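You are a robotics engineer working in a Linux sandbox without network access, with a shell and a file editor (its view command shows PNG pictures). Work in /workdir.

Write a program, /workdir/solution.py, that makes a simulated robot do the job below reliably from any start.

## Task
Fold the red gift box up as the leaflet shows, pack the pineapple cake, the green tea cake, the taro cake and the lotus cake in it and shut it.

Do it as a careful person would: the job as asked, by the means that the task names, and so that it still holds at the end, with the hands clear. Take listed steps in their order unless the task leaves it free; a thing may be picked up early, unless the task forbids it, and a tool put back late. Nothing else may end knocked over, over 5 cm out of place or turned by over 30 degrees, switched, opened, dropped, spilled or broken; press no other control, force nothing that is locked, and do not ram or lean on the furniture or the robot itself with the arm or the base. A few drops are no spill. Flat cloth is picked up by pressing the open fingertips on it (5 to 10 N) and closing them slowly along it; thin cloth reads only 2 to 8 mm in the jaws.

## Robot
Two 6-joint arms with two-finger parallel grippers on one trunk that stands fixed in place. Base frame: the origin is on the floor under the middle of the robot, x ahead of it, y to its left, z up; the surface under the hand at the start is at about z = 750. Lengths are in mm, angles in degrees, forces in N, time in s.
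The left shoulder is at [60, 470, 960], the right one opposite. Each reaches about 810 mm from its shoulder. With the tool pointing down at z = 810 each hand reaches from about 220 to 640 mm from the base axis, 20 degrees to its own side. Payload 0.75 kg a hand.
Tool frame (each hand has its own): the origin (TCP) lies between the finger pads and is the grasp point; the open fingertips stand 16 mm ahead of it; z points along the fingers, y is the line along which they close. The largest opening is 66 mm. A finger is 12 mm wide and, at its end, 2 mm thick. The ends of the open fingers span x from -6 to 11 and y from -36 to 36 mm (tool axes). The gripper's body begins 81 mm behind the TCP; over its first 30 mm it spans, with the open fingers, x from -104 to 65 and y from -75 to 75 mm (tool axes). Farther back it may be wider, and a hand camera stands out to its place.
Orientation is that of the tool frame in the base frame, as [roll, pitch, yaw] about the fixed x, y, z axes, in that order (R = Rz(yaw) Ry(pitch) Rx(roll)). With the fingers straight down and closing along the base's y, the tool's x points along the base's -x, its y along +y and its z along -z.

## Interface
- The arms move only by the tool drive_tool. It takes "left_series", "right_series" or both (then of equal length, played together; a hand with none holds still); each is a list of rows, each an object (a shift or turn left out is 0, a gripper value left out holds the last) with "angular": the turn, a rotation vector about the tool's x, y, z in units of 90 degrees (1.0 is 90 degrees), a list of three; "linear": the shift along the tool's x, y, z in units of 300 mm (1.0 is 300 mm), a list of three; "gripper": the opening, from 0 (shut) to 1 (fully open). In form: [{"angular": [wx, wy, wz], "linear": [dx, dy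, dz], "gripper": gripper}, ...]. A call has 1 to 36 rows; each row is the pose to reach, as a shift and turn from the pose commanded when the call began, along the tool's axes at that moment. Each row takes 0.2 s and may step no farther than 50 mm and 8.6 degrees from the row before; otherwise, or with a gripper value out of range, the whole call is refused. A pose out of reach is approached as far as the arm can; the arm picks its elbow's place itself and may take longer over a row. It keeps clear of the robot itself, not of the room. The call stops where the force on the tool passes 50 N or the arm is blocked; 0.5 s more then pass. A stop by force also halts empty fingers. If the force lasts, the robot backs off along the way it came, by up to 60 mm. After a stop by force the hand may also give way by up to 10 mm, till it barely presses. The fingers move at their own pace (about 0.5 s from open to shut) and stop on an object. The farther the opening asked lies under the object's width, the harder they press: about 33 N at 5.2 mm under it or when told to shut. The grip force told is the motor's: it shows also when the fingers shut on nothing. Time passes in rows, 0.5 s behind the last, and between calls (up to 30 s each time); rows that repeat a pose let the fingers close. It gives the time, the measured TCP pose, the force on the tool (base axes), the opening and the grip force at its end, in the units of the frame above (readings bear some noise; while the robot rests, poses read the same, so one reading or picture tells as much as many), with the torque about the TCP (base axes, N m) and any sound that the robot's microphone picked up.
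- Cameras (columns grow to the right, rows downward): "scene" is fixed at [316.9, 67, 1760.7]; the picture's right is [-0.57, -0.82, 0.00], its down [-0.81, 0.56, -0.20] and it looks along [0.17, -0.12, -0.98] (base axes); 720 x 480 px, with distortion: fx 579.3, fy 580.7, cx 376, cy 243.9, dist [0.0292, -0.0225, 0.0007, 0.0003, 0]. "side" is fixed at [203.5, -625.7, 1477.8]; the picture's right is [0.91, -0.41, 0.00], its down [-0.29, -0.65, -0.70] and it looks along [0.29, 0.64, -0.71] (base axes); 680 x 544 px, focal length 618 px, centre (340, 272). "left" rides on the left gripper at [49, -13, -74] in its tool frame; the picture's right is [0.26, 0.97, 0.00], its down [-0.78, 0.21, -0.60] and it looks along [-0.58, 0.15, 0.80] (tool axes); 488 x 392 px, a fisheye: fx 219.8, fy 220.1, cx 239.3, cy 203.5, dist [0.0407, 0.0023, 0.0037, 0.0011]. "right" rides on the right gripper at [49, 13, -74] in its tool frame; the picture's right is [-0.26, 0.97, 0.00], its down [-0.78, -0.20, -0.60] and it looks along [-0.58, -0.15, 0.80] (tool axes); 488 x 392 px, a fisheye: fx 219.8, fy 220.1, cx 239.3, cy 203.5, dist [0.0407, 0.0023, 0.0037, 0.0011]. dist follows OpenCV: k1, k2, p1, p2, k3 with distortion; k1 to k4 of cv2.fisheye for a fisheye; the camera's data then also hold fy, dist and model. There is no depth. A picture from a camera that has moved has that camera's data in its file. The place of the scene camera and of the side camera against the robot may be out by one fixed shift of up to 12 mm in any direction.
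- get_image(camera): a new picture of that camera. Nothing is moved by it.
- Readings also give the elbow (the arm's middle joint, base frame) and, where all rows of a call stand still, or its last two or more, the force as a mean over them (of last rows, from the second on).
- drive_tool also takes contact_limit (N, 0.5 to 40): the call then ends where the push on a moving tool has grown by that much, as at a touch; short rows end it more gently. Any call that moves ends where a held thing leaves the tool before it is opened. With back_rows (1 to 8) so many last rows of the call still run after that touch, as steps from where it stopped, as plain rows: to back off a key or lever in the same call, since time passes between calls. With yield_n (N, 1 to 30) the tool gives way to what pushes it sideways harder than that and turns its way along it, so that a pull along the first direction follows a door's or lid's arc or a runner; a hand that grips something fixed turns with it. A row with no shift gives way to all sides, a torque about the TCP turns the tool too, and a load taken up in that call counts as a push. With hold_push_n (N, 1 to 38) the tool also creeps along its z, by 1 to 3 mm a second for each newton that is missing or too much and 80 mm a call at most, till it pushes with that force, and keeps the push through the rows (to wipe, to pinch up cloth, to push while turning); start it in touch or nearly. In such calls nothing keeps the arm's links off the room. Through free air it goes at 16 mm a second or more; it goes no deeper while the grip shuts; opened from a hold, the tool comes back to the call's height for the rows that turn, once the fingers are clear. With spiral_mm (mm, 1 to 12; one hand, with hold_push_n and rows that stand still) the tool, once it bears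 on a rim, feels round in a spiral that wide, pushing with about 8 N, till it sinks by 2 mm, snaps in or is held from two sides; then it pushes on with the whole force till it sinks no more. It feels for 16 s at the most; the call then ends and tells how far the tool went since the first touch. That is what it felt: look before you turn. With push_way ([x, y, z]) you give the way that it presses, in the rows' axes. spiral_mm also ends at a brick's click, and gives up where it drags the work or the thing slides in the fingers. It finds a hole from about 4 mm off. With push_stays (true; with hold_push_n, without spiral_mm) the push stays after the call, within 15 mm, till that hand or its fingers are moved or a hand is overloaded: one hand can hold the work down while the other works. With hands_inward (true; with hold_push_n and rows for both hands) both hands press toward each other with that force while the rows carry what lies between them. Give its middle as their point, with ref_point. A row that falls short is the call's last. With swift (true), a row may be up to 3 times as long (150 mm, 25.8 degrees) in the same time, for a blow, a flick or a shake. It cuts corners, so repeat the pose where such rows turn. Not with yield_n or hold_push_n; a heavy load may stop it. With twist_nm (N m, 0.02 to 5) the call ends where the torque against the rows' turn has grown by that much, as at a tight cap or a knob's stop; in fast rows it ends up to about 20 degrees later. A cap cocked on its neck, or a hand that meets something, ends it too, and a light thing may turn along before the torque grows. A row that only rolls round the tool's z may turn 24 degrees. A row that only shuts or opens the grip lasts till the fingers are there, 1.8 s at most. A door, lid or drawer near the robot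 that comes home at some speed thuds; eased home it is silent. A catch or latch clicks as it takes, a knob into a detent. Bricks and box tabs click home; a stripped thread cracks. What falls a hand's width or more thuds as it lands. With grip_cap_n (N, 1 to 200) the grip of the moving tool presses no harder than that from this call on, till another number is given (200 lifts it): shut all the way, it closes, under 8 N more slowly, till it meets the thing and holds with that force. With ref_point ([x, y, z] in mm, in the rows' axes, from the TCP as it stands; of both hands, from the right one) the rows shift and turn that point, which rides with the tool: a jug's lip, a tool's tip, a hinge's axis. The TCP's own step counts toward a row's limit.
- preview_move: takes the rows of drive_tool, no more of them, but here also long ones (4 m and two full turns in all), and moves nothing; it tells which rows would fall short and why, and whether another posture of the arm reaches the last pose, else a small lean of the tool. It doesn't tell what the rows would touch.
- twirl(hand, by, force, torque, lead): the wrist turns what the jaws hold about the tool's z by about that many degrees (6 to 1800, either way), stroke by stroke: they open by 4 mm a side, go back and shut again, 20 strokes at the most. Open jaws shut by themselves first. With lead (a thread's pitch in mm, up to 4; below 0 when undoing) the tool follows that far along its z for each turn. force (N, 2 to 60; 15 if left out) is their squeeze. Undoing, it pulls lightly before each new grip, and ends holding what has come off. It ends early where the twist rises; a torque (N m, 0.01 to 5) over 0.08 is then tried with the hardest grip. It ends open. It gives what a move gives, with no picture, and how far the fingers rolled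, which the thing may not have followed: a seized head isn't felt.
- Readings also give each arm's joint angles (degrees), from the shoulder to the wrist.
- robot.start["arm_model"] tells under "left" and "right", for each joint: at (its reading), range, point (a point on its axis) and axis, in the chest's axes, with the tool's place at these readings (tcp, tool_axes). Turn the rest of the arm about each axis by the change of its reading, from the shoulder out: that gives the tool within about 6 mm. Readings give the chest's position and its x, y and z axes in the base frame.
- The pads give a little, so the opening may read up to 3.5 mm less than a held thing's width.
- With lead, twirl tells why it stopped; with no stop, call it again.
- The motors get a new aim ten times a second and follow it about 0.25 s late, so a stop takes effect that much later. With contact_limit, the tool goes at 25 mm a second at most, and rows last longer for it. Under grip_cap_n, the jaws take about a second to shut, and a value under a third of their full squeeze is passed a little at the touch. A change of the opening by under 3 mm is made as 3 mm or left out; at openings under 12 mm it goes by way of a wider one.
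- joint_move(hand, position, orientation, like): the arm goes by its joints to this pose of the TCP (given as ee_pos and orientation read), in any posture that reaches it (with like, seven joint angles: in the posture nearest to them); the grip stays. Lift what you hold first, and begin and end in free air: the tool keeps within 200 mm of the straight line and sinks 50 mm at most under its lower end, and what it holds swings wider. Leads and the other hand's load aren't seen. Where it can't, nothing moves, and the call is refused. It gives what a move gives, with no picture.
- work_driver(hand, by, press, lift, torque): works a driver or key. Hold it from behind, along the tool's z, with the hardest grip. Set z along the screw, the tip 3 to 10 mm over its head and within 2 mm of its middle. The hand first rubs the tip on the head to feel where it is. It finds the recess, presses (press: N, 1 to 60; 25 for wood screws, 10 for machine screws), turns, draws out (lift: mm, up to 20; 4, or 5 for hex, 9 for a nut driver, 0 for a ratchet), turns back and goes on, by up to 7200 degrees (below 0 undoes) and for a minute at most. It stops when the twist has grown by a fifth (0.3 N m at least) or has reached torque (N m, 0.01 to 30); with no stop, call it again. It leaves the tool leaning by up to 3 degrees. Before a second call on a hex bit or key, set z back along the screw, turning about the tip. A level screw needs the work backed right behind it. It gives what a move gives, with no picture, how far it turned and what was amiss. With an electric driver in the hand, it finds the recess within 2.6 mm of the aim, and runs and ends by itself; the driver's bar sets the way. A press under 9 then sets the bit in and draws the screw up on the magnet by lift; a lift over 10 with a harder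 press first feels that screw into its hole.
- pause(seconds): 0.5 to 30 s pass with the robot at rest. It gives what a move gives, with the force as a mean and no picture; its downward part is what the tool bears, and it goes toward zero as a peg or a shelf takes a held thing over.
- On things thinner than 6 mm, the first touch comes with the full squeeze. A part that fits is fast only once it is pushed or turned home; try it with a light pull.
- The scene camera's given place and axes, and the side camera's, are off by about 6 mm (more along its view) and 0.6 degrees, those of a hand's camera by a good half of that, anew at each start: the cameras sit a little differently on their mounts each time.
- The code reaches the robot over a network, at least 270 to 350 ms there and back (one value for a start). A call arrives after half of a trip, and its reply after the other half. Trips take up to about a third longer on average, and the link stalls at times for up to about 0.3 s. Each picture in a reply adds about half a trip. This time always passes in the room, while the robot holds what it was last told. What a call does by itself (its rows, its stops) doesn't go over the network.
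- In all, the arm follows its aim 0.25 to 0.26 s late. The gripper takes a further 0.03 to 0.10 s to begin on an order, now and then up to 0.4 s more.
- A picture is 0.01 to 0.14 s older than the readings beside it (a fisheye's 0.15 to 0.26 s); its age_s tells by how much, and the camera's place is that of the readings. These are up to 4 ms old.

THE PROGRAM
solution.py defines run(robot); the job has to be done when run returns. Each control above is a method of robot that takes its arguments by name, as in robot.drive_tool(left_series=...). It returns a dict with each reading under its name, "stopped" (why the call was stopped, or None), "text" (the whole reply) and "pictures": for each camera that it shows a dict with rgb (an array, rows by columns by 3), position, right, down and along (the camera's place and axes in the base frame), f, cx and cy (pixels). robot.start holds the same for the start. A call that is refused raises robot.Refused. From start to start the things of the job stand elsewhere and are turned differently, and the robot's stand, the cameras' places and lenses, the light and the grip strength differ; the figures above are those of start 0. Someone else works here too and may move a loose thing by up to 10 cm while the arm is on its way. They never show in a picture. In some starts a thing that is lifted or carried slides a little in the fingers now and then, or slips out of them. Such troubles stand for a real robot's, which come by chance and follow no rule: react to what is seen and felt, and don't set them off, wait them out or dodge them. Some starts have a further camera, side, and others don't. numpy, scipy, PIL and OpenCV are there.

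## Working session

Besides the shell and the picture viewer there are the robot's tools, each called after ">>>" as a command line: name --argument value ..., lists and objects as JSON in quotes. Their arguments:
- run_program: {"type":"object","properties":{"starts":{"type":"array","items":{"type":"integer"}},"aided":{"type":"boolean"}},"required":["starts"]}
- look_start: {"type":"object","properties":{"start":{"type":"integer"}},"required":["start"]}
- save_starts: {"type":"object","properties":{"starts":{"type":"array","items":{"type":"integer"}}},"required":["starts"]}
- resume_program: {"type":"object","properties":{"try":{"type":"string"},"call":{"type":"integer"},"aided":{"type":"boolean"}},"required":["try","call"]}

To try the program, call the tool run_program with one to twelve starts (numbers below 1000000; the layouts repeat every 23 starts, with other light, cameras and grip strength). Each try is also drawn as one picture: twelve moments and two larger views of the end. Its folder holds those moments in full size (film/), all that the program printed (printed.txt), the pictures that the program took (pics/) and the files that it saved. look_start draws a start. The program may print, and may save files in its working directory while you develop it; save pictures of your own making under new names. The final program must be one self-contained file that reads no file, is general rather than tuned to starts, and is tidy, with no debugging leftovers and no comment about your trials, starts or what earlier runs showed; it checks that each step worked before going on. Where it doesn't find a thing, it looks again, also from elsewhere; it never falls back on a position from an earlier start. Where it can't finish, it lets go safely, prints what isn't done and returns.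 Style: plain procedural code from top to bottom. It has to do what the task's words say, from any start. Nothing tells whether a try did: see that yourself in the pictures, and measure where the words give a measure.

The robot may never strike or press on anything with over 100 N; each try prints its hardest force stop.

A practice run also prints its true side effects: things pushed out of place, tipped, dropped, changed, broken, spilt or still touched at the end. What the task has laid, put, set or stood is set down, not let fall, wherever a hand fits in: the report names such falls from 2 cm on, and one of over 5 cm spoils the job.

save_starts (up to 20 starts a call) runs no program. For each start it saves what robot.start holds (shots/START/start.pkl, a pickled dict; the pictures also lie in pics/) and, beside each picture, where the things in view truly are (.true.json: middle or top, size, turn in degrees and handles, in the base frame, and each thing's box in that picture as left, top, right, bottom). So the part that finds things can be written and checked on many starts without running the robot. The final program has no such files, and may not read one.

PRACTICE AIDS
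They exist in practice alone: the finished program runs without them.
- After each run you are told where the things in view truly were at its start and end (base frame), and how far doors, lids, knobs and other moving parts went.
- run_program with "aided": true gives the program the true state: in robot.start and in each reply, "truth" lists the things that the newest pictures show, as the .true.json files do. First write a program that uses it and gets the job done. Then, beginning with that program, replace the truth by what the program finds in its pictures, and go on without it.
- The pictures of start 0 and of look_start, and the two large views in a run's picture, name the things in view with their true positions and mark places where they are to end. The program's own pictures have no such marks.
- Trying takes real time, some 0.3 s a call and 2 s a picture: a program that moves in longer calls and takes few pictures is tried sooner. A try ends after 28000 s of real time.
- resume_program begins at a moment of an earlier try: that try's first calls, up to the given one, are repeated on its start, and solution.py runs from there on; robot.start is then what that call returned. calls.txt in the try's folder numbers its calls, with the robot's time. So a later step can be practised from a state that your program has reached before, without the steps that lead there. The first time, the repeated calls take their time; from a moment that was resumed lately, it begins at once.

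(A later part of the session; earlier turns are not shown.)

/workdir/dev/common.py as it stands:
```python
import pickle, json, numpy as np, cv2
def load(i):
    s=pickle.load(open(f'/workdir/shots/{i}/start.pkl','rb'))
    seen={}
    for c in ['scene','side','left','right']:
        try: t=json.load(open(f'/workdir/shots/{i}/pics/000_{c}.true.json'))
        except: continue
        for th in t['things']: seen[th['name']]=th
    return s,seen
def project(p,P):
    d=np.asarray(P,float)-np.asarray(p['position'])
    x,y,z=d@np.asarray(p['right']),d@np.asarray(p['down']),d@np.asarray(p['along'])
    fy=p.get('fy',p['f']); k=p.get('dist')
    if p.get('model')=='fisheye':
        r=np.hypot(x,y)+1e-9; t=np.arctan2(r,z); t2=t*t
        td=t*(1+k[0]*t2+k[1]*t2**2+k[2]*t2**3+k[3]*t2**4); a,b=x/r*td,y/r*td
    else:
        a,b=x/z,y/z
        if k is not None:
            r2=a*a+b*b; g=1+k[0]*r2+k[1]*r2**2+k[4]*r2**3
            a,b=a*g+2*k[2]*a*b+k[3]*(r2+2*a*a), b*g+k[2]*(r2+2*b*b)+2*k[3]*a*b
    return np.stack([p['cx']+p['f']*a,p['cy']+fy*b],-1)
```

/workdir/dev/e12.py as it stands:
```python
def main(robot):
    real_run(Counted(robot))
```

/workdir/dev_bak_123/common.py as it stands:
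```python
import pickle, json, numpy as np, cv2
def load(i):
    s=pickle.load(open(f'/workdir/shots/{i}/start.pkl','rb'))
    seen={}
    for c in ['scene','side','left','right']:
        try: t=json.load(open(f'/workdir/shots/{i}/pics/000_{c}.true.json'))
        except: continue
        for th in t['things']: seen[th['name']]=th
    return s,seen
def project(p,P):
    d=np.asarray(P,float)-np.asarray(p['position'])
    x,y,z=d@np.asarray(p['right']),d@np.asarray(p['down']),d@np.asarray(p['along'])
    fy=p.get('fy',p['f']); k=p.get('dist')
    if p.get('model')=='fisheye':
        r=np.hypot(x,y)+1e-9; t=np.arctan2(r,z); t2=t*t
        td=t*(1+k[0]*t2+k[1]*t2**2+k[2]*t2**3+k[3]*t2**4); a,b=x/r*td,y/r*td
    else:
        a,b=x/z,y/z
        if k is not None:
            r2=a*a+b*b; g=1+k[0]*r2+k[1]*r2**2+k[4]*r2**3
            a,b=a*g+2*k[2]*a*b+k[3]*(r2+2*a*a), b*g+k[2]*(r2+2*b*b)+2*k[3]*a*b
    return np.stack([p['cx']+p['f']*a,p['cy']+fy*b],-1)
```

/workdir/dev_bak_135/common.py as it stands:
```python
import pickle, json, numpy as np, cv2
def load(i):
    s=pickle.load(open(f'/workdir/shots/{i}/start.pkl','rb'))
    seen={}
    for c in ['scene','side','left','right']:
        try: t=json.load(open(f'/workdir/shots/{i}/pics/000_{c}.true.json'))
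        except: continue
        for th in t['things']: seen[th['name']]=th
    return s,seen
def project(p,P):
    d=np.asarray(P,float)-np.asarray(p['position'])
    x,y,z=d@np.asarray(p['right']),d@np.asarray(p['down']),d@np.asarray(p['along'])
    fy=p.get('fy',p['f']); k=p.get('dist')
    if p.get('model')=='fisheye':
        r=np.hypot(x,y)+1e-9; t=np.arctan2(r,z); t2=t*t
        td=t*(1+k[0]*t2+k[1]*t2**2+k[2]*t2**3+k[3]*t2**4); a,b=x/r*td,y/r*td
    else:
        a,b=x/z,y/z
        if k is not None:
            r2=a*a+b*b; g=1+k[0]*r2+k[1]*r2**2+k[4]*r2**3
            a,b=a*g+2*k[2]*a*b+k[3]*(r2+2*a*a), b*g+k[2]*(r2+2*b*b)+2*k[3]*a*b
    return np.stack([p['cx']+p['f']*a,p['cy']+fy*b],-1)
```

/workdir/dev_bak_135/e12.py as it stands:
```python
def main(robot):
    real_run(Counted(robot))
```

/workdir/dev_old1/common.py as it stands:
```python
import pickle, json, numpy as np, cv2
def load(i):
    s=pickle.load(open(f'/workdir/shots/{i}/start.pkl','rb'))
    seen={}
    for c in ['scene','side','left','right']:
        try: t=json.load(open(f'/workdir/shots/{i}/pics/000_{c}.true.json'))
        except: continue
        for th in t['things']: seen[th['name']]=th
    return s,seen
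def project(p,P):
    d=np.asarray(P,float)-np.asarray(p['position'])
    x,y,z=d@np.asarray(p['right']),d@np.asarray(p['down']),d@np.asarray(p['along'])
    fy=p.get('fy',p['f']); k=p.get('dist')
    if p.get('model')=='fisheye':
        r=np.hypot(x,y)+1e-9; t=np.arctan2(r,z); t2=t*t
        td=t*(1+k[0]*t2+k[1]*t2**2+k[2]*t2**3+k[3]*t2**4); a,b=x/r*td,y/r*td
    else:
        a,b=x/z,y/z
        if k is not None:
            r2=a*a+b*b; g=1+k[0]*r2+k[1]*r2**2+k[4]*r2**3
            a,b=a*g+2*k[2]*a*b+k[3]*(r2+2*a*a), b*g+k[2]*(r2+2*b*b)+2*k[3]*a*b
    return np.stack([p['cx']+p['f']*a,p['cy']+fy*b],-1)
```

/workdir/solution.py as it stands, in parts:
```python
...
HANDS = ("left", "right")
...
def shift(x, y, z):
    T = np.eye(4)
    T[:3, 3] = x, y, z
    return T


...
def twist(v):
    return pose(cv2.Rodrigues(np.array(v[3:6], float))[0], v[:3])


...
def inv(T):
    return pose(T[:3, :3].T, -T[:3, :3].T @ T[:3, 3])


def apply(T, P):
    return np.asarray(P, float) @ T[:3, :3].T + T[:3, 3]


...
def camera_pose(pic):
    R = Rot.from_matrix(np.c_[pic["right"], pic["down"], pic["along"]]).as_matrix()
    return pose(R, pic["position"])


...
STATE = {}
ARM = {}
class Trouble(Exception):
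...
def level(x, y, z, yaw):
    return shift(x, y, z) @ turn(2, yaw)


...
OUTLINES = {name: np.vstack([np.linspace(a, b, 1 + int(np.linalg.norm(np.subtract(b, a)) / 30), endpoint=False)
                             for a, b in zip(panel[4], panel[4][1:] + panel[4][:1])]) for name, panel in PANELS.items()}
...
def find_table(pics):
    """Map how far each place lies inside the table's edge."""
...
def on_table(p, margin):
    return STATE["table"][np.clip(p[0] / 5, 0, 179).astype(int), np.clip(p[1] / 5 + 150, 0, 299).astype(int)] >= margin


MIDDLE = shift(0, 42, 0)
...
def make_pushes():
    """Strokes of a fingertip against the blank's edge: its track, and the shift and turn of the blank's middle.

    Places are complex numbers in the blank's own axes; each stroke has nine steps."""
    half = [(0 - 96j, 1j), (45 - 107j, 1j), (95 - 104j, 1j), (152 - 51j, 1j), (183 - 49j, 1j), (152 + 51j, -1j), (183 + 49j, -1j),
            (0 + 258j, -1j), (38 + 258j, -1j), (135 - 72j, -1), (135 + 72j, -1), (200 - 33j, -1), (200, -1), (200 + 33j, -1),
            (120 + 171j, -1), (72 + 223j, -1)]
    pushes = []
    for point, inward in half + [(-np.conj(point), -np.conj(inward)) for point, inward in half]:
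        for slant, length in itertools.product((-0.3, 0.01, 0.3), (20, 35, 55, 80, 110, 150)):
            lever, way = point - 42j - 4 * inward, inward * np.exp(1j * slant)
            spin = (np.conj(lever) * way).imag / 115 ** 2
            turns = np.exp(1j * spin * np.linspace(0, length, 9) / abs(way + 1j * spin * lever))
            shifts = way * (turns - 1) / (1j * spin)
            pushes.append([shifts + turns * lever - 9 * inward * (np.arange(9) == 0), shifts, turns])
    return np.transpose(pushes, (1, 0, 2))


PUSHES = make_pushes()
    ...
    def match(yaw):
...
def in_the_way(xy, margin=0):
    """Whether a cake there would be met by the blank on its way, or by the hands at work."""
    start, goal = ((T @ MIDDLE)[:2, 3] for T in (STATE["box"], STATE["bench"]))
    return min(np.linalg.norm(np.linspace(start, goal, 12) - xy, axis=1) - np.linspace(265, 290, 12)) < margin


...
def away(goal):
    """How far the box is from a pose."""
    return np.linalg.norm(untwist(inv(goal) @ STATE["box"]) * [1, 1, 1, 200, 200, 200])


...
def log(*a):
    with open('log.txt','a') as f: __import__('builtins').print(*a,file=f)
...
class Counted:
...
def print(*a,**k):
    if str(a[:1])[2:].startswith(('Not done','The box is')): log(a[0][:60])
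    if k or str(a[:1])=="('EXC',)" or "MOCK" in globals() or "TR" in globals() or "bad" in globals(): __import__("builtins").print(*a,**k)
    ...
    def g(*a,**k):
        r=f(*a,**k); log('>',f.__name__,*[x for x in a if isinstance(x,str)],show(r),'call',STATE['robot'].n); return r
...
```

```bash
cd /workdir/dev; echo; for f in /workdir/runs/1[3-6]*/log.txt; do if grep -q push_blank $f; then echo "== $f"; grep -A1 "push_blank\|drag_blank" $f | grep -v '^--' | awk '/^>>/{printf "%s ",$3;next}{print}' | sed 's/look ... ...(.*s) box//; s/  */ /g' | cut -c1-110 | head -7; fi; done | head -120
```

```text
== /workdir/runs/133_start1014/log.txt
drag_blank look 0.88 (0s) box [376.6 -10.4 741.3] -15.5 moved [-24.4 19.6 -15.5] 
drag_blank look 0.88 (0s) box [376.5 -10.9 741.3] -15.3 moved [-24.5 19.1 -15.3] 
push_blank look 0.87 (0s) box [394.1 11.7 741.3] -11.0 moved [-0.2 -1.7 -1. ] 
push_blank look 0.88 (0s) box [393.9 -28.2 741.3] -4.5 moved [-0.1 4.5 -0.3] 
== /workdir/runs/133_start1018/log.txt
drag_blank look 0.87 (2s) box [ 407. -159.3 753.8] -55.4 moved [ 2. -129.3 -55.4] 
push_blank look 0.85 (0s) box [ 400.8 -147.2 753.8] -55.1 moved [16.5 -9.8 -8.3] 
drag_blank look 0.87 (2s) box [ 403.6 -142.8 753.8] -54.1 moved [ -1.4 -112.8 -54.1] 
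push_blank look 0.87 (0s) box [ 378.7 -109.2 753.8] -47.1 moved [-4.2 -9.7 -8.9] 
push_blank look 0.89 (0s) box [356.9 -80.6 753.8] -39.1 moved [ 16. -14.3 -14. ] 
push_blank look 0.89 (0s) box [351.6 -79.7 753.8] -34.4 moved [-2.5 -2.3 0.4] 
push_blank look 0.89 (0s) box [327.2 -78. 753.8] -5.1 moved [-15.4 -13.4 -3.3] 
== /workdir/runs/143_start1018/log.txt
drag_blank look 0.87 (2s) box [ 407.3 -158.5 753.8] -55.4 moved [ 2.3 -128.5 -55.4] 
push_blank look 0.85 (0s) box [ 397. -136.9 753.8] -53.8 moved [ 6.8 -6.3 -7. ] 
push_blank look 0.90 (0s) box [345.6 -19. 753.8] -47.9 moved [ 1.9 0.1 -6.3] 
push_blank look 0.90 (0s) box [331.5 -13. 753.8] -32.0 moved [-9.3 -9.1 -1.4] 
push_blank look 0.90 (0s) box [322.8 -27.2 753.8] -31.6 moved [0.1 3.4 0.6] 
push_blank look 0.90 (0s) box [341.8 -4.4 753.8] -24.9 moved [-10.2 0.9 -4.9] 
push_blank look 0.90 (0s) box [337.4 -15. 753.8] -24.8 moved [0.4 8.5 0.4] 
== /workdir/runs/144_start1018/log.txt
drag_blank look 0.87 (2s) box [ 406.7 -159.4 753.8] -55.4 moved [ 1.7 -129.4 -55.4] 
push_blank look 0.88 (0s) box [ 383.8 -111.2 753.8] -41.1 moved [ 20.5 -12.8 -15.7] 
push_blank look 0.90 (0s) box [355.1 -69.5 753.8] -26.1 moved [ 25.7 -11.1 -14.9] 
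push_blank look 0.90 (0s) box [322.2 -56. 753.8] -19.3 moved [-9.9 -8.8 -4.1] 
push_blank look 0.90 (0s) box [314.6 -55.9 753.8] -14.4 moved [-4.5 -3.9 0.4] 
push_blank look 0.90 (0s) box [310.1 -56.6 753.8] -9.5 moved [-2.7 -3.1 0.6] 
push_blank look 0.90 (0s) box [316.6 -43.3 753.8] -7.7 moved [-16.3 -28.4 -6.5] 
== /workdir/runs/146_start1018/log.txt
drag_blank look 0.87 (2s) box [ 405.7 -161.5 753.2] -55.4 moved [ 0.7 -131.5 -55.4] 
push_blank look 0.88 (0s) box [ 387.4 -114.4 753.2] -41.4 moved [ 25.2 -11.8 -15.9] 
push_blank look 0.89 (0s) box [367.9 -91.9 753.2] -39.6 moved [ 48.9 -31.6 -21.7] 
drag_blank look 0.89 (1s) box [373.4 -88.1 753.2] -37.6 moved [-31.6 -58.1 -37.6] 
push_blank look 0.90 (0s) box [340.5 -64.3 753.2] -29.1 moved [ 9.8 -16.9 -13.5] 
push_blank look 0.90 (0s) box [319. -58. 753.2] -13.4 moved [-12.2 -7.4 -2.2] 
push_blank look 0.90 (0s) box [336.6 -32.9 753.2] -9.1 moved [ -7.3 -15.2 -3.9] 
== /workdir/runs/167_start1030/log.txt
drag_blank look 0.84 (0s) box [423.3 -5.1 751.3] 50.6 moved [46.1 24.9 50.6] 
push_blank look 0.85 (0s) box [381.1 19.8 751.3] 36.0 moved [10.6 8.9 9.6] 
push_blank look 0.86 (0s) box [340.4 3.6 751.3] 23.2 moved [ 6.8 14.4 11.7] 
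push_blank look 0.86 (0s) box [319.2 -0.4 751.3] 18.6 moved [3.9 8.7 6.3] 
push_blank look 0.86 (0s) box [297.9 -6.3 751.3] 16.2 moved [-8.3 3.8 1.1] 
push_blank look 0.86 (0s) box [287. -38.8 751.3] -1.0 moved [-8.8 -4.4 1.8] 
push_blank look 0.86 (0s) box [284.7 -45.5 751.3] -5.3 moved [-0.3 -1.3 0.3] 
== /workdir/runs/167_start1031/log.txt
drag_blank look 0.86 (0s) box [358.1 -10.8 747.9] -16.7 moved [ -3.9 19.2 -16.7] 
drag_blank look 0.86 (0s) box [371.2 -20. 747.9] -12.6 moved [ 9.2 10. -12.6] 
push_blank look 0.86 (0s) box [356.5 -24.9 747.9] -1.1 moved [-5.6 -0.8 -0.2] 
== /workdir/runs/167_start1034/log.txt
drag_blank look 0.85 (0s) box [403.1 20.7 746.2] -30.4 moved [ -1.9 50.7 -30.4] 
drag_blank look 0.84 (0s) box [425.4 -4.6 746.2] -18.9 moved [ 20.4 25.4 -18.9] 
drag_blank look 0.84 (0s) box [421.7 -21. 746.2] -13.4 moved [ 16.7 9. -13.4] 
push_blank look 0.85 (0s) box [406.4 -24.8 746.2] -2.2 moved [-6.1 0.1 -0.5] 
== /workdir/runs/167_start1038/log.txt
drag_blank ! 127 stopped in row 11 (right hand): the force on the tool changed by as much as was asked; the co
TROUBLE stopped in row 11 (right hand): the force on the tool changed by as much as was asked; the commanded p
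#1 trouble: | box 387 85 748 130 t0
push_blank look 0.84 (0s) box [391.4 145.1 747.8] 163.6 moved [ 5.6 -4.7 -1.4] 
push_blank look 0.83 (0s) box [353.3 22. 747.8] 176.4 moved [12.8 4.3 -9.8] 
```

```bash
cd /workdir/dev; grep -l "push_blank\|rate_pushes" *.py; f=$(grep -l "push_blank\|rate_pushes" an*.py | tail -1); echo $f; cat $f; cat mk.sh chk.sh
```

```text
an6.py
t.py
z.py
an6.py
import common,os
exec(open('/workdir/solution.py').read())
rng=np.random.default_rng(0); tiles=[]
send=lambda *a,**k:0; swing=lambda *a,**k:[]; 
TR=[]
def route(h,poses,*a,**k):
    if len(poses)>3: TR.append((h,[T[:2,3] for T in poses]))
    return []
for i in range(23):
    s,T=common.load(i); b=T['red gift box']
    for h in HANDS: ARM[h]=dict(base=np.eye(4),offsets=np.zeros(6))
    STATE['box']=level(*b['centre'][:2],b['centre'][2]-1.5,np.radians(b['yaw']))
    pics=[dict(p,pose=camera_pose(p)) for n,p in s['pictures'].items()]; sc=dict(s['pictures']['scene']); sc['pose']=camera_pose(sc)
    find_table(pics+[sc])
    x = next(x for x in range(int(np.clip((STATE["box"] @ MIDDLE)[0, 3] - 25, 362, 405)), 600, 5) if on_table((x, 0), 65)); lid = np.sign(STATE["box"][1, 1])
    STATE["bench"] = level(x, -30 * lid, STATE["box"][2, 3], np.pi * (lid < 0))
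    STATE['cakes']={n:(level(*t['centre'],0),0) for n,t in T.items() if 'cake' in n and not in_the_way(t['centre'][:2])}
    im=np.ascontiguousarray(from_above(sc,sc['rgb'],STATE['box'][2,3],3.0)); px=lambda p:(int(p[1]/3+250),int(p[0]/3))
    out=[round(away(STATE['bench']))]; TR.clear(); t0=time.time()
    try:
      while out[-1]>28 and len(out)<16:
        B=STATE['box']; push_blank(STATE['bench']); d=untwist(inv(B@MIDDLE)@STATE['box']@MIDDLE)
        STATE['box']=B@MIDDLE@twist(d*(1+0.15*rng.normal(size=6)))@inv(MIDDLE); out.append(round(away(STATE['bench'])))
        for c in CORNERS: cv2.circle(im,px(apply(STATE['box']@MIDDLE,[c.real,c.imag,0])),1,(0,0,0),-1)
    except Trouble as e: out.append(str(e))
    for h,P in TR: cv2.polylines(im,[np.array([px(p) for p in P])],False,(0,255,0) if h=='left' else (0,0,255),2)
    print(i,b['centre'],b['yaw'],x,out,'%.1fs'%(time.time()-t0))
    im=np.ascontiguousarray(im[20:280,90:410]); cv2.putText(im,str(i),(5,20),0,.7,(255,255,0),2); tiles.append(im)
tiles.append(0*tiles[0])
cv2.imwrite('/workdir/v/m.png',np.vstack([np.hstack(tiles[k:k+6]) for k in range(0,24,6)])[...,::-1])
#!/bin/bash
cd /workdir/dev; cat k.py b.py m.py c.py v.py t.py $(ls -U s.py p.py l.py z.py 2>/dev/null) dbg.py $1 > ../solution.py; python3 -m py_compile ../solution.py
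#!/bin/bash
cd /workdir/dev; ./mk.sh e24.py; python3 lint.py; python3 mock.py | grep -i "trouble\|error\|EXC\|line " | head; ./mk.sh ${1:-e12.py}
```

```bash
cd /workdir/dev; cat > an49.py <<'E'
import glob,re,os
exec(open('/workdir/solution.py').read())
import builtins; print=builtins.print
D=[]
for f in sorted(glob.glob('/workdir/runs/*/log.txt')):
    if int(f.split('/')[3][:3])<100: continue
    L=open(f).read().splitlines(); prev=None; step=None
    for l in L:
        if l.startswith('>>') and len(l.split())>2: step=l.split()[2]; stopped=False
        if 'TROUBLE' in l: stopped=True
        m=re.match(r'look .*box \[\s*(\S+)\s+(\S+)\s+(\S+)\s*\] (\S+) moved \[\s*(\S+)\s+(\S+)\s+(\S+?)\s*\]',l)
        if m:
            x,y,z,a,du,dv,da=map(float,m.groups()); B=level(x,y,z,np.radians(a))
            if step=='push_blank' and prev is not None and not stopped:
                P=B@inv(twist(np.array([du,dv,0,0,0,da/57.3])))
                rel=lambda T:(lambda M:(complex(*M[:2,3]),complex(*M[:2,0])))(inv(prev@MIDDLE)@T@MIDDLE)
                p,t=rel(P); d=np.abs(PUSHES[1][:,-1]-p)+200*np.abs(PUSHES[2][:,-1]-t); i=d.argmin()
                q,s=rel(B); tr=PUSHES[0][i]
                w=lambda c:apply(prev@MIDDLE,[c.real,c.imag,0])[:2].round()
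                if d[i]<2:
                    print(f.split('/')[3],'pt',np.round(tr[0]+42j),'sl',(-.3,0,.3)[i//6%3],'L',(20,35,55,80,110,150)[i%6],'pred',np.round(p),'%.0f'%np.degrees(np.angle(t)),'real',np.round(q),'%.0f'%np.degrees(np.angle(s)),'tip at end',np.round((tr[-1]-q)/s+42j),w(tr[0]),w(tr[-1]))
                    D.append((i,q,s,prev))
            prev=B; step=None
pickle.dump(D,open('/tmp/pushes.pkl','wb'))
E
./mk.sh e12.py; python3 an49.py
```

```text
116_start1005 pt 271j sl -0.3 L 110 pred (-9-65j) 18 real (-2-61j) 11 tip at end (-36+258j) [518. 249.] [415. 195.]
116_start1005 pt (85+223j) sl -0.3 L 35 pred (-9+2j) 8 real (-13-3j) 7 tip at end (79+228j) [530. 143.] [489. 159.]
127_start1011 pt (85+223j) sl 0.3 L 55 pred (-17-7j) 12 real (-24-7j) 11 tip at end (81+223j) [543. 180.] [481. 197.]
133_start1014 pt -109j sl -0.3 L 35 pred (7+28j) 5 real (8+26j) 4 tip at end (2-98j) [ 348. -116.] [377. -85.]
133_start1014 pt (-38+271j) sl 0 L 55 pred (3-44j) 7 real (3-39j) 6 tip at end (-39+257j) [409. 285.] [375. 231.]
133_start1018 pt (213+33j) sl -0.3 L 55 pred (-38+9j) 9 real (-14+2j) 0 tip at end (179+70j) [ 555. -316.] [ 560. -255.]
133_start1018 pt (148+72j) sl -0.3 L 80 pred (-52+8j) 16 real (-47-1j) 7 tip at end (129+103j) [ 549. -220.] [ 542. -133.]
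133_start1018 pt (148+72j) sl -0.3 L 110 pred (-72+8j) 22 real (-42+3j) 8 tip at end (99+113j) [ 532. -169.] [505. -55.]
133_start1018 pt (85+223j) sl 0 L 20 pred (-6-0j) 4 real (-8-3j) 5 tip at end (80+225j) [564.  39.] [545.  61.]
133_start1018 pt (85+223j) sl -0.3 L 150 pred (-38+1j) 33 real (-42-18j) 29 tip at end (78+241j) [548.  56.] [426. 155.]
133_start1018 pt (85+223j) sl -0.3 L 20 pred (-5+1j) 4 real (-7-0j) 5 tip at end (78+224j) [432. 137.] [404. 146.]
143_start1018 pt (213+33j) sl -0.3 L 55 pred (-38+9j) 9 real (-25+4j) 2 tip at end (191+63j) [ 555. -315.] [ 561. -254.]
143_start1018 pt (213+0j) sl -0.3 L 150 pred (-136+27j) 12 real (-130+28j) 6 tip at end (201+22j) [ 523. -309.] [ 497. -153.]
143_start1018 pt (85+223j) sl -0.3 L 80 pred (-20+3j) 17 real (-25-8j) 16 tip at end (79+234j) [568.  67.] [523. 144.]
143_start1018 pt 271j sl 0 L 20 pred -20j -0 real (-0-17j) 0 tip at end (3+259j) [475. 217.] [461. 192.]
143_start1018 pt (45-120j) sl -0.3 L 55 pred (6+30j) 12 real (-1+29j) 7 tip at end (64-107j) [ 298. -153.] [ 355. -129.]
143_start1018 pt 271j sl 0 L 20 pred -20j -0 real -11j 0 tip at end (1+253j) [456. 241.] [445. 215.]
143_start1018 pt (183+62j) sl 0.3 L 35 pred (2-10j) -8 real (-2-12j) -7 tip at end (187+54j) [530. -35.] [513. -76.]
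143_start1018 pt (45-120j) sl -0.3 L 110 pred (6+60j) 23 real (-9+61j) 16 tip at end (79-109j) [ 301. -148.] [406. -98.]
143_start1018 pt (-38+271j) sl 0 L 80 pred (6-64j) 10 real -60j 5 tip at end (-50+254j) [403. 300.] [349. 230.]
143_start1018 pt -109j sl -0.3 L 55 pred (10+44j) 8 real (4+21j) 3 tip at end (22-76j) [ 327. -136.] [368. -89.]
143_start1018 pt (-38+271j) sl 0 L 35 pred (1-28j) 4 real (-1-22j) 2 tip at end (-44+255j) [363. 264.] [341. 226.]
143_start1018 pt -109j sl -0.3 L 35 pred (7+28j) 5 real (5+25j) 3 tip at end (7-98j) [ 343. -140.] [ 367. -106.]
144_start1018 pt (148+72j) sl -0.3 L 150 pred (-98+4j) 30 real (-63+7j) 14 tip at end (91+114j) [ 550. -240.] [527. -86.]
144_start1018 pt (148+72j) sl -0.3 L 150 pred (-98+4j) 30 real (-60+11j) 15 tip at end (88+109j) [ 543. -154.] [482. -10.]
144_start1018 pt (148+72j) sl -0.3 L 55 pred (-35+7j) 11 real (-40-3j) 7 tip at end (143+91j) [520. -70.] [487. -17.]
144_start1018 pt (133+171j) sl -0.3 L 20 pred (-6+2j) 5 real (-11-3j) 5 tip at end (130+174j) [504.  61.] [484.  80.]
144_start1018 pt (85+223j) sl -0.3 L 20 pred (-5+1j) 4 real (-8-2j) 5 tip at end (81+225j) [452. 139.] [427. 152.]
144_start1018 pt -109j sl -0.3 L 55 pred (10+44j) 8 real (3+14j) 2 tip at end (24-69j) [ 292. -164.] [ 331. -115.]
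144_start1018 pt -109j sl -0.3 L 35 pred (7+28j) 5 real (8+31j) 6 tip at end (-3-103j) [ 307. -151.] [ 332. -117.]
146_start1018 pt (148+72j) sl -0.3 L 150 pred (-98+4j) 30 real (-59+10j) 14 tip at end (87+112j) [ 549. -242.] [526. -88.]
146_start1018 pt (213+33j) sl -0.3 L 150 pred (-104+10j) 23 real (-31+4j) 2 tip at end (120+117j) [ 569. -231.] [535. -78.]
146_start1018 pt (148+72j) sl -0.3 L 110 pred (-72+8j) 22 real (-47-2j) 8 tip at end (105+117j) [ 535. -121.] [489. -14.]
146_start1018 pt (133+171j) sl -0.3 L 80 pred (-25+4j) 18 real (-33-7j) 16 tip at end (129+183j) [540.  20.] [487.  91.]
146_start1018 pt -109j sl -0.3 L 55 pred (10+44j) 8 real (8+28j) 4 tip at end (13-84j) [ 294. -164.] [ 336. -118.]
146_start1018 pt -109j sl -0.3 L 35 pred (7+28j) 5 real (9+32j) 5 tip at end (-1-104j) [ 319. -141.] [ 345. -107.]
167_start1030 pt (-95-117j) sl 0.3 L 110 pred (-4+41j) -24 real (3+47j) -15 tip at end (-124-98j) [ 453. -153.] [ 338. -132.]
167_start1030 pt (148-72j) sl 0.3 L 110 pred (-37-3j) -24 real (-33+10j) -13 tip at end (112-111j) [543.  49.] [487. -55.]
167_start1030 pt (213-33j) sl 0.3 L 55 pred (-19-4j) -11 real (-18+5j) -5 tip at end (194-63j) [549.  57.] [524.   2.]
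167_start1030 pt (213+33j) sl 0.3 L 20 pred (-11-3j) -3 real (-20+1j) -2 tip at end (213+25j) [511.  99.] [495.  77.]
167_start1030 pt (152+64j) sl 0.3 L 80 pred (4-29j) -19 real (-7-30j) -17 tip at end (163+54j) [426.  98.] [451.  12.]
167_start1030 pt (183+62j) sl 0.3 L 20 pred (2-6j) -5 real (1-7j) -4 tip at end (183+54j) [471.  20.] [472.  -9.]
167_start1030 pt (85+223j) sl -0.3 L 20 pred (-5+1j) 4 real (-2-1j) 6 tip at end (79+223j) [390. 169.] [363. 178.]
167_start1030 pt (183+62j) sl 0.3 L 20 pred (1-6j) -4 real (1-7j) -4 tip at end (184+53j) [469.  19.] [471. -10.]
167_start1030 pt (85+223j) sl -0.3 L 20 pred (-5+1j) 4 real (-5-2j) 6 tip at end (80+224j) [381. 165.] [353. 173.]
167_start1030 pt (183+62j) sl 0.3 L 20 pred (1-6j) -4 real -9j -4 tip at end (184+53j) [464.  16.] [468. -13.]
167_start1030 pt (183+62j) sl 0.3 L 20 pred (1-6j) -4 real (1-9j) -4 tip at end (183+54j) [467.  -4.] [468. -33.]
167_start1030 pt (85+223j) sl -0.3 L 20 pred (-5+1j) 4 real (-6-2j) 6 tip at end (81+225j) [384. 143.] [356. 152.]
167_start1030 pt (183+62j) sl 0.3 L 20 pred (2-6j) -4 real (1-8j) -4 tip at end (183+53j) [461.  -9.] [464. -38.]
167_start1030 pt (85+223j) sl -0.3 L 20 pred (-5+1j) 4 real (-7-2j) 5 tip at end (81+226j) [374. 137.] [346. 145.]
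167_start1030 pt (183+62j) sl 0.3 L 20 pred (2-6j) -4 real (1-8j) -4 tip at end (183+53j) [455. -15.] [458. -44.]
167_start1030 pt (85+223j) sl -0.3 L 20 pred (-5+1j) 4 real (-8-2j) 5 tip at end (80+226j) [364. 129.] [336. 136.]
167_start1030 pt (183+62j) sl 0.3 L 20 pred (1-6j) -4 real (1-6j) -4 tip at end (184+53j) [448. -21.] [452. -50.]
167_start1031 pt (85+223j) sl 0.3 L 55 pred (-16-7j) 12 real (-22-9j) 12 tip at end (81+224j) [503. 179.] [442. 198.]
167_start1034 pt (85+223j) sl 0.3 L 55 pred (-17-7j) 12 real (-22-8j) 11 tip at end (80+224j) [556. 176.] [495. 196.]
167_start1038 pt (-152+64j) sl 0 L 150 pred (17-51j) 36 real (25-51j) 35 tip at end (-159+56j) [435. -79.] [528.  47.]
167_start1038 pt (45-120j) sl 0 L 150 pred (-25+117j) 23 real (-8+128j) 13 tip at end (51-108j) [382. 273.] [309. 133.]
```

```bash
cd /workdir/dev; cat > psim.py <<'E'
from scipy import ndimage as ND
_m=np.zeros((800,800),np.uint8)
for o in OUTLINES.values(): cv2.fillPoly(_m,[np.int32([(u+400,v-42+400) for u,v in o])],1)
_m=cv2.morphologyEx(_m,cv2.MORPH_CLOSE,np.ones((7,7)))
SD=ND.gaussian_filter(ND.distance_transform_edt(1-_m)-ND.distance_transform_edt(_m),1.5); GY,GX=np.gradient(SD)
def sim_push(track,c=150,mu=0.25,R=5,c0=0j):
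    pts=np.concatenate([np.linspace(a,b,int(abs(b-a))+2)[1:] for a,b in zip(track,track[1:])]); p,t=0j,1+0j
    for f in pts:
        q=(f-p)/t; i,j=int(round(q.imag+400)),int(round(q.real+400))
        if not(0<=i<800 and 0<=j<800): continue
        pen=R-SD[i,j]
        if pen>0 and 'last' in dir():
            n=-complex(GX[i,j],GY[i,j]); n/=abs(n)+1e-9; r=q-c0; v=(f-last)/t
            A=lambda F:F+1j*r*(np.conj(r)*F).imag/c**2
            M=np.array([[A(1).real,A(1j).real],[A(1).imag,A(1j).imag]]); F=complex(*np.linalg.solve(M,[v.real,v.imag]))
            F=n*np.exp(1j*np.clip(np.angle(F/(n+1e-9)),-mu,mu)); F*=min(pen,2)/max((A(F)/(n+1e-9)).real,0.3)
            w=(np.conj(r)*F).imag/c**2; p+=t*(F-1j*w*c0); t*=np.exp(1j*w)
        last=f
    return p,t
E
cat > an50.py <<'E'
exec(open('/workdir/solution.py').read()); exec(open('psim.py').read())
import builtins; print=builtins.print
D=pickle.load(open('/tmp/pushes.pkl','rb')); D=[(PUSHES[0][i],q,s) for i,q,s,_ in D if i%6>0]; pickle.dump(D,open('pushdata.pkl','wb'))
res=[]
for c,mu,c0 in itertools.product((115,130,145,160),(0.05,0.15,0.25,0.35,0.6),(-10j,0,10j)):
    e=[]
    for tr,q,s in D:
        p,t=sim_push(tr,c,mu,5,c0); e.append(np.hypot(abs(p-q),200*abs(t-s)))
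    res.append((np.mean(np.minimum(e,25)),np.median(e),c,mu,c0.imag))
for r in sorted(res)[:8]: print(np.round(r,2).tolist())
E
time python3 an50.py
```

```text
[9.26, 6.45, 130.0, 0.15, 10.0]
[9.36, 6.78, 130.0, 0.15, 0.0]
[9.85, 7.76, 145.0, 0.15, 0.0]
[9.91, 6.87, 130.0, 0.05, -10.0]
[9.95, 7.56, 145.0, 0.15, -10.0]
[10.06, 6.79, 130.0, 0.05, 0.0]
[10.37, 8.81, 145.0, 0.15, 10.0]
[10.44, 7.54, 130.0, 0.05, 10.0]
real	0m5.099s
user	0m5.188s
sys	0m0.096s
```

```bash
cd /workdir/dev; cat > an51.py <<'E'
import common,os,sys
exec(open('/workdir/solution.py').read() if len(sys.argv)<2 else open(sys.argv[1]).read()); exec(open('psim.py').read())
import builtins; print=builtins.print
send=lambda *a,**k:0; swing=lambda *a,**k:[]
TR=[]
def move(h,*poses,**k):
    if len(poses)>3: TR.append([T[:3,3] for T in poses])
if not os.path.exists('/tmp/lay.pkl'):
  L=[]
  for i in range(23):
    s,T=common.load(i); b=T['red gift box']
    STATE['box']=level(*b['centre'][:2],b['centre'][2]-1.5,np.radians(b['yaw']))
    pics=[dict(p,pose=camera_pose(p)) for n,p in s['pictures'].items()]; sc=dict(s['pictures']['scene']); sc['pose']=camera_pose(sc)
    find_table(pics+[sc]); L.append((STATE['box'],STATE['table'],T))
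  pickle.dump(L,open('/tmp/lay.pkl','wb'))
L=pickle.load(open('/tmp/lay.pkl','rb'))
def drag_blank(goal): STATE['box']=goal
def look():
    global true
    if TR:
        M=true@MIDDLE; tr=np.array([complex(*apply(inv(M),p)[:2]) for p in TR.pop()])+complex(*rng.normal(size=2))*2+complex(*rng.normal(size=2))*3*np.linspace(0,1,9)
        p,t=sim_push(tr,*par); true=M@level(p.real,p.imag,0,np.angle(t))@inv(MIDDLE); N.append(1)
    STATE['box']=true
def attempt(f,*a):
    try: f(*a); return True
    except Trouble: return False
tot=[]; t0=time.time()
for i,(B0,tab,T) in enumerate(L):
  out=[]
  for seed in range(2):
    rng=np.random.default_rng(i*10+seed); par=(rng.uniform(125,145),rng.uniform(.07,.25),5,1j*rng.uniform(-5,10)); N=[]
    for h in HANDS: ARM[h]=dict(base=np.eye(4),offsets=np.zeros(6))
    true=STATE['box']=B0@level(*rng.normal(size=2)*8,0,rng.normal()*.06); STATE['table']=tab
    STATE["nearest"] = next((x for x in range(362, 450, 5) if on_table((x, 0), 65)), 450)
    x = max(STATE["nearest"], min((STATE["box"] @ MIDDLE)[0, 3] - 25, 405)); lid = np.sign(STATE["box"][1, 1])
    STATE["bench"] = level(x, -30 * lid, STATE["box"][2, 3], np.pi * (lid < 0))
    STATE['cakes']={n:(level(*t['centre'],0),0) for n,t in T.items() if 'cake' in n and not in_the_way(t['centre'][:2])}
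    ok=attempt(place_blank); d=inv(STATE['bench'])@true; g=STATE['bench']
    a=away(shift(np.clip(true[0, 3], STATE["nearest"], g[0, 3]) - g[0, 3], 0, 0) @ g)
    out.append('%s n%d x%d y%d a%d m%d'%('ok' if ok else 'FAIL',len(N),true[0,3],d[1,3],np.degrees(np.arctan2(d[1,0],d[0,0])),a)); tot.append((ok,len(N),a,true[0,3]))
  if any(not t[0] or t[1]>6 or t[3]<345 for t in tot[-2:]): print(i,B0[:2,3],round(np.degrees(np.arctan2(B0[1,0],B0[0,0]))),STATE['nearest'],out,flush=True)
tot=np.array(tot); print('ok',tot[:,0].mean(),'n',tot[:,1].mean(),'>40',(tot[:,2]>40).sum(),'x<340',(tot[:,3]<340).sum(),'%.0fs'%(time.time()-t0))
E
cp ../solution.py /tmp/v0.py; sed 's/(-0.3, 0.01, 0.3)/(-0.12, 0.01, 0.12)/; s/115 \*\* 2/135 ** 2/' ../solution.py > /tmp/v1.py
export OMP_NUM_THREADS=1 OPENBLAS_NUM_THREADS=1; (timeout 560 python3 an51.py /tmp/v0.py > /tmp/o0 2>&1 &  sleep 25; timeout 530 python3 an51.py /tmp/v1.py > /tmp/o1 2>&1; wait); cat /tmp/o0 /tmp/o1
```

```text
1 [420. 152.] -68 362 ['ok n7 x369 y-14 a-2 m17', 'ok n4 x338 y-3 a-2 m25']
5 [327.  13.] -96 362 ['ok n12 x311 y2 a3 m51', 'ok n7 x332 y2 a1 m29']
6 [ 400. -163.] -56 362 ['FAIL n6 x287 y-18 a0 m76', 'ok n4 x337 y-22 a-1 m33']
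10 [355. -42.] -85 362 ['ok n9 x341 y12 a-4 m27', 'ok n11 x330 y18 a0 m36']
11 [436. 163.] 92 362 ['ok n7 x362 y-3 a-5 m20', 'ok n6 x331 y8 a-4 m35']
13 [399. -41.] 28 362 ['ok n8 x322 y7 a-1 m40', 'ok n7 x332 y11 a0 m31']
14 [379. -52.] -49 362 ['ok n4 x348 y-6 a2 m17', 'ok n5 x336 y-2 a-4 m30']
15 [284. -51.] -125 362 ['ok n7 x331 y9 a1 m32', 'ok n3 x331 y-1 a1 m31']
18 [437.  -1.] 57 362 ['ok n5 x338 y-3 a3 m25', 'ok n10 x315 y10 a0 m47']
19 [295. -14.] -82 362 ['ok n7 x345 y4 a0 m16', 'ok n7 x352 y0 a-4 m19']
20 [533.  -2.] 87 382 ['FAIL n4 x371 y-29 a25 m95', 'FAIL n4 x389 y55 a36 m139']
21 [356.  37.] -89 362 ['ok n6 x347 y-16 a0 m21', 'ok n13 x307 y28 a1 m61']
ok 0.9347826086956522 n 4.913043478260869 >40 7 x<340 15 95s
0 [452. -95.] 48 362 ['ok n3 x352 y0 a0 m9', 'ok n3 x337 y1 a2 m26']
3 [425. 109.] 113 362 ['ok n3 x332 y11 a0 m31', 'ok n3 x345 y6 a-2 m19']
6 [ 400. -163.] -56 362 ['FAIL n8 x282 y-85 a-8 m120', 'ok n4 x353 y5 a2 m13']
10 [355. -42.] -85 362 ['ok n9 x320 y2 a-2 m42', 'ok n6 x353 y7 a-2 m14']
13 [399. -41.] 28 362 ['ok n4 x333 y13 a0 m31', 'ok n13 x308 y3 a-1 m53']
15 [284. -51.] -125 362 ['ok n13 x305 y-5 a0 m56', 'ok n7 x331 y7 a0 m31']
18 [437.  -1.] 57 362 ['FAIL n17 x286 y-56 a1 m94', 'ok n5 x337 y17 a1 m31']
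20 [533.  -2.] 87 382 ['ok n4 x383 y2 a1 m4', 'FAIL n3 x385 y55 a27 m109']
21 [356.  37.] -89 362 ['ok n5 x358 y12 a0 m12', 'ok n7 x330 y-2 a0 m31']
ok 0.9347826086956522 n 4.543478260869565 >40 6 x<340 11 88s
```

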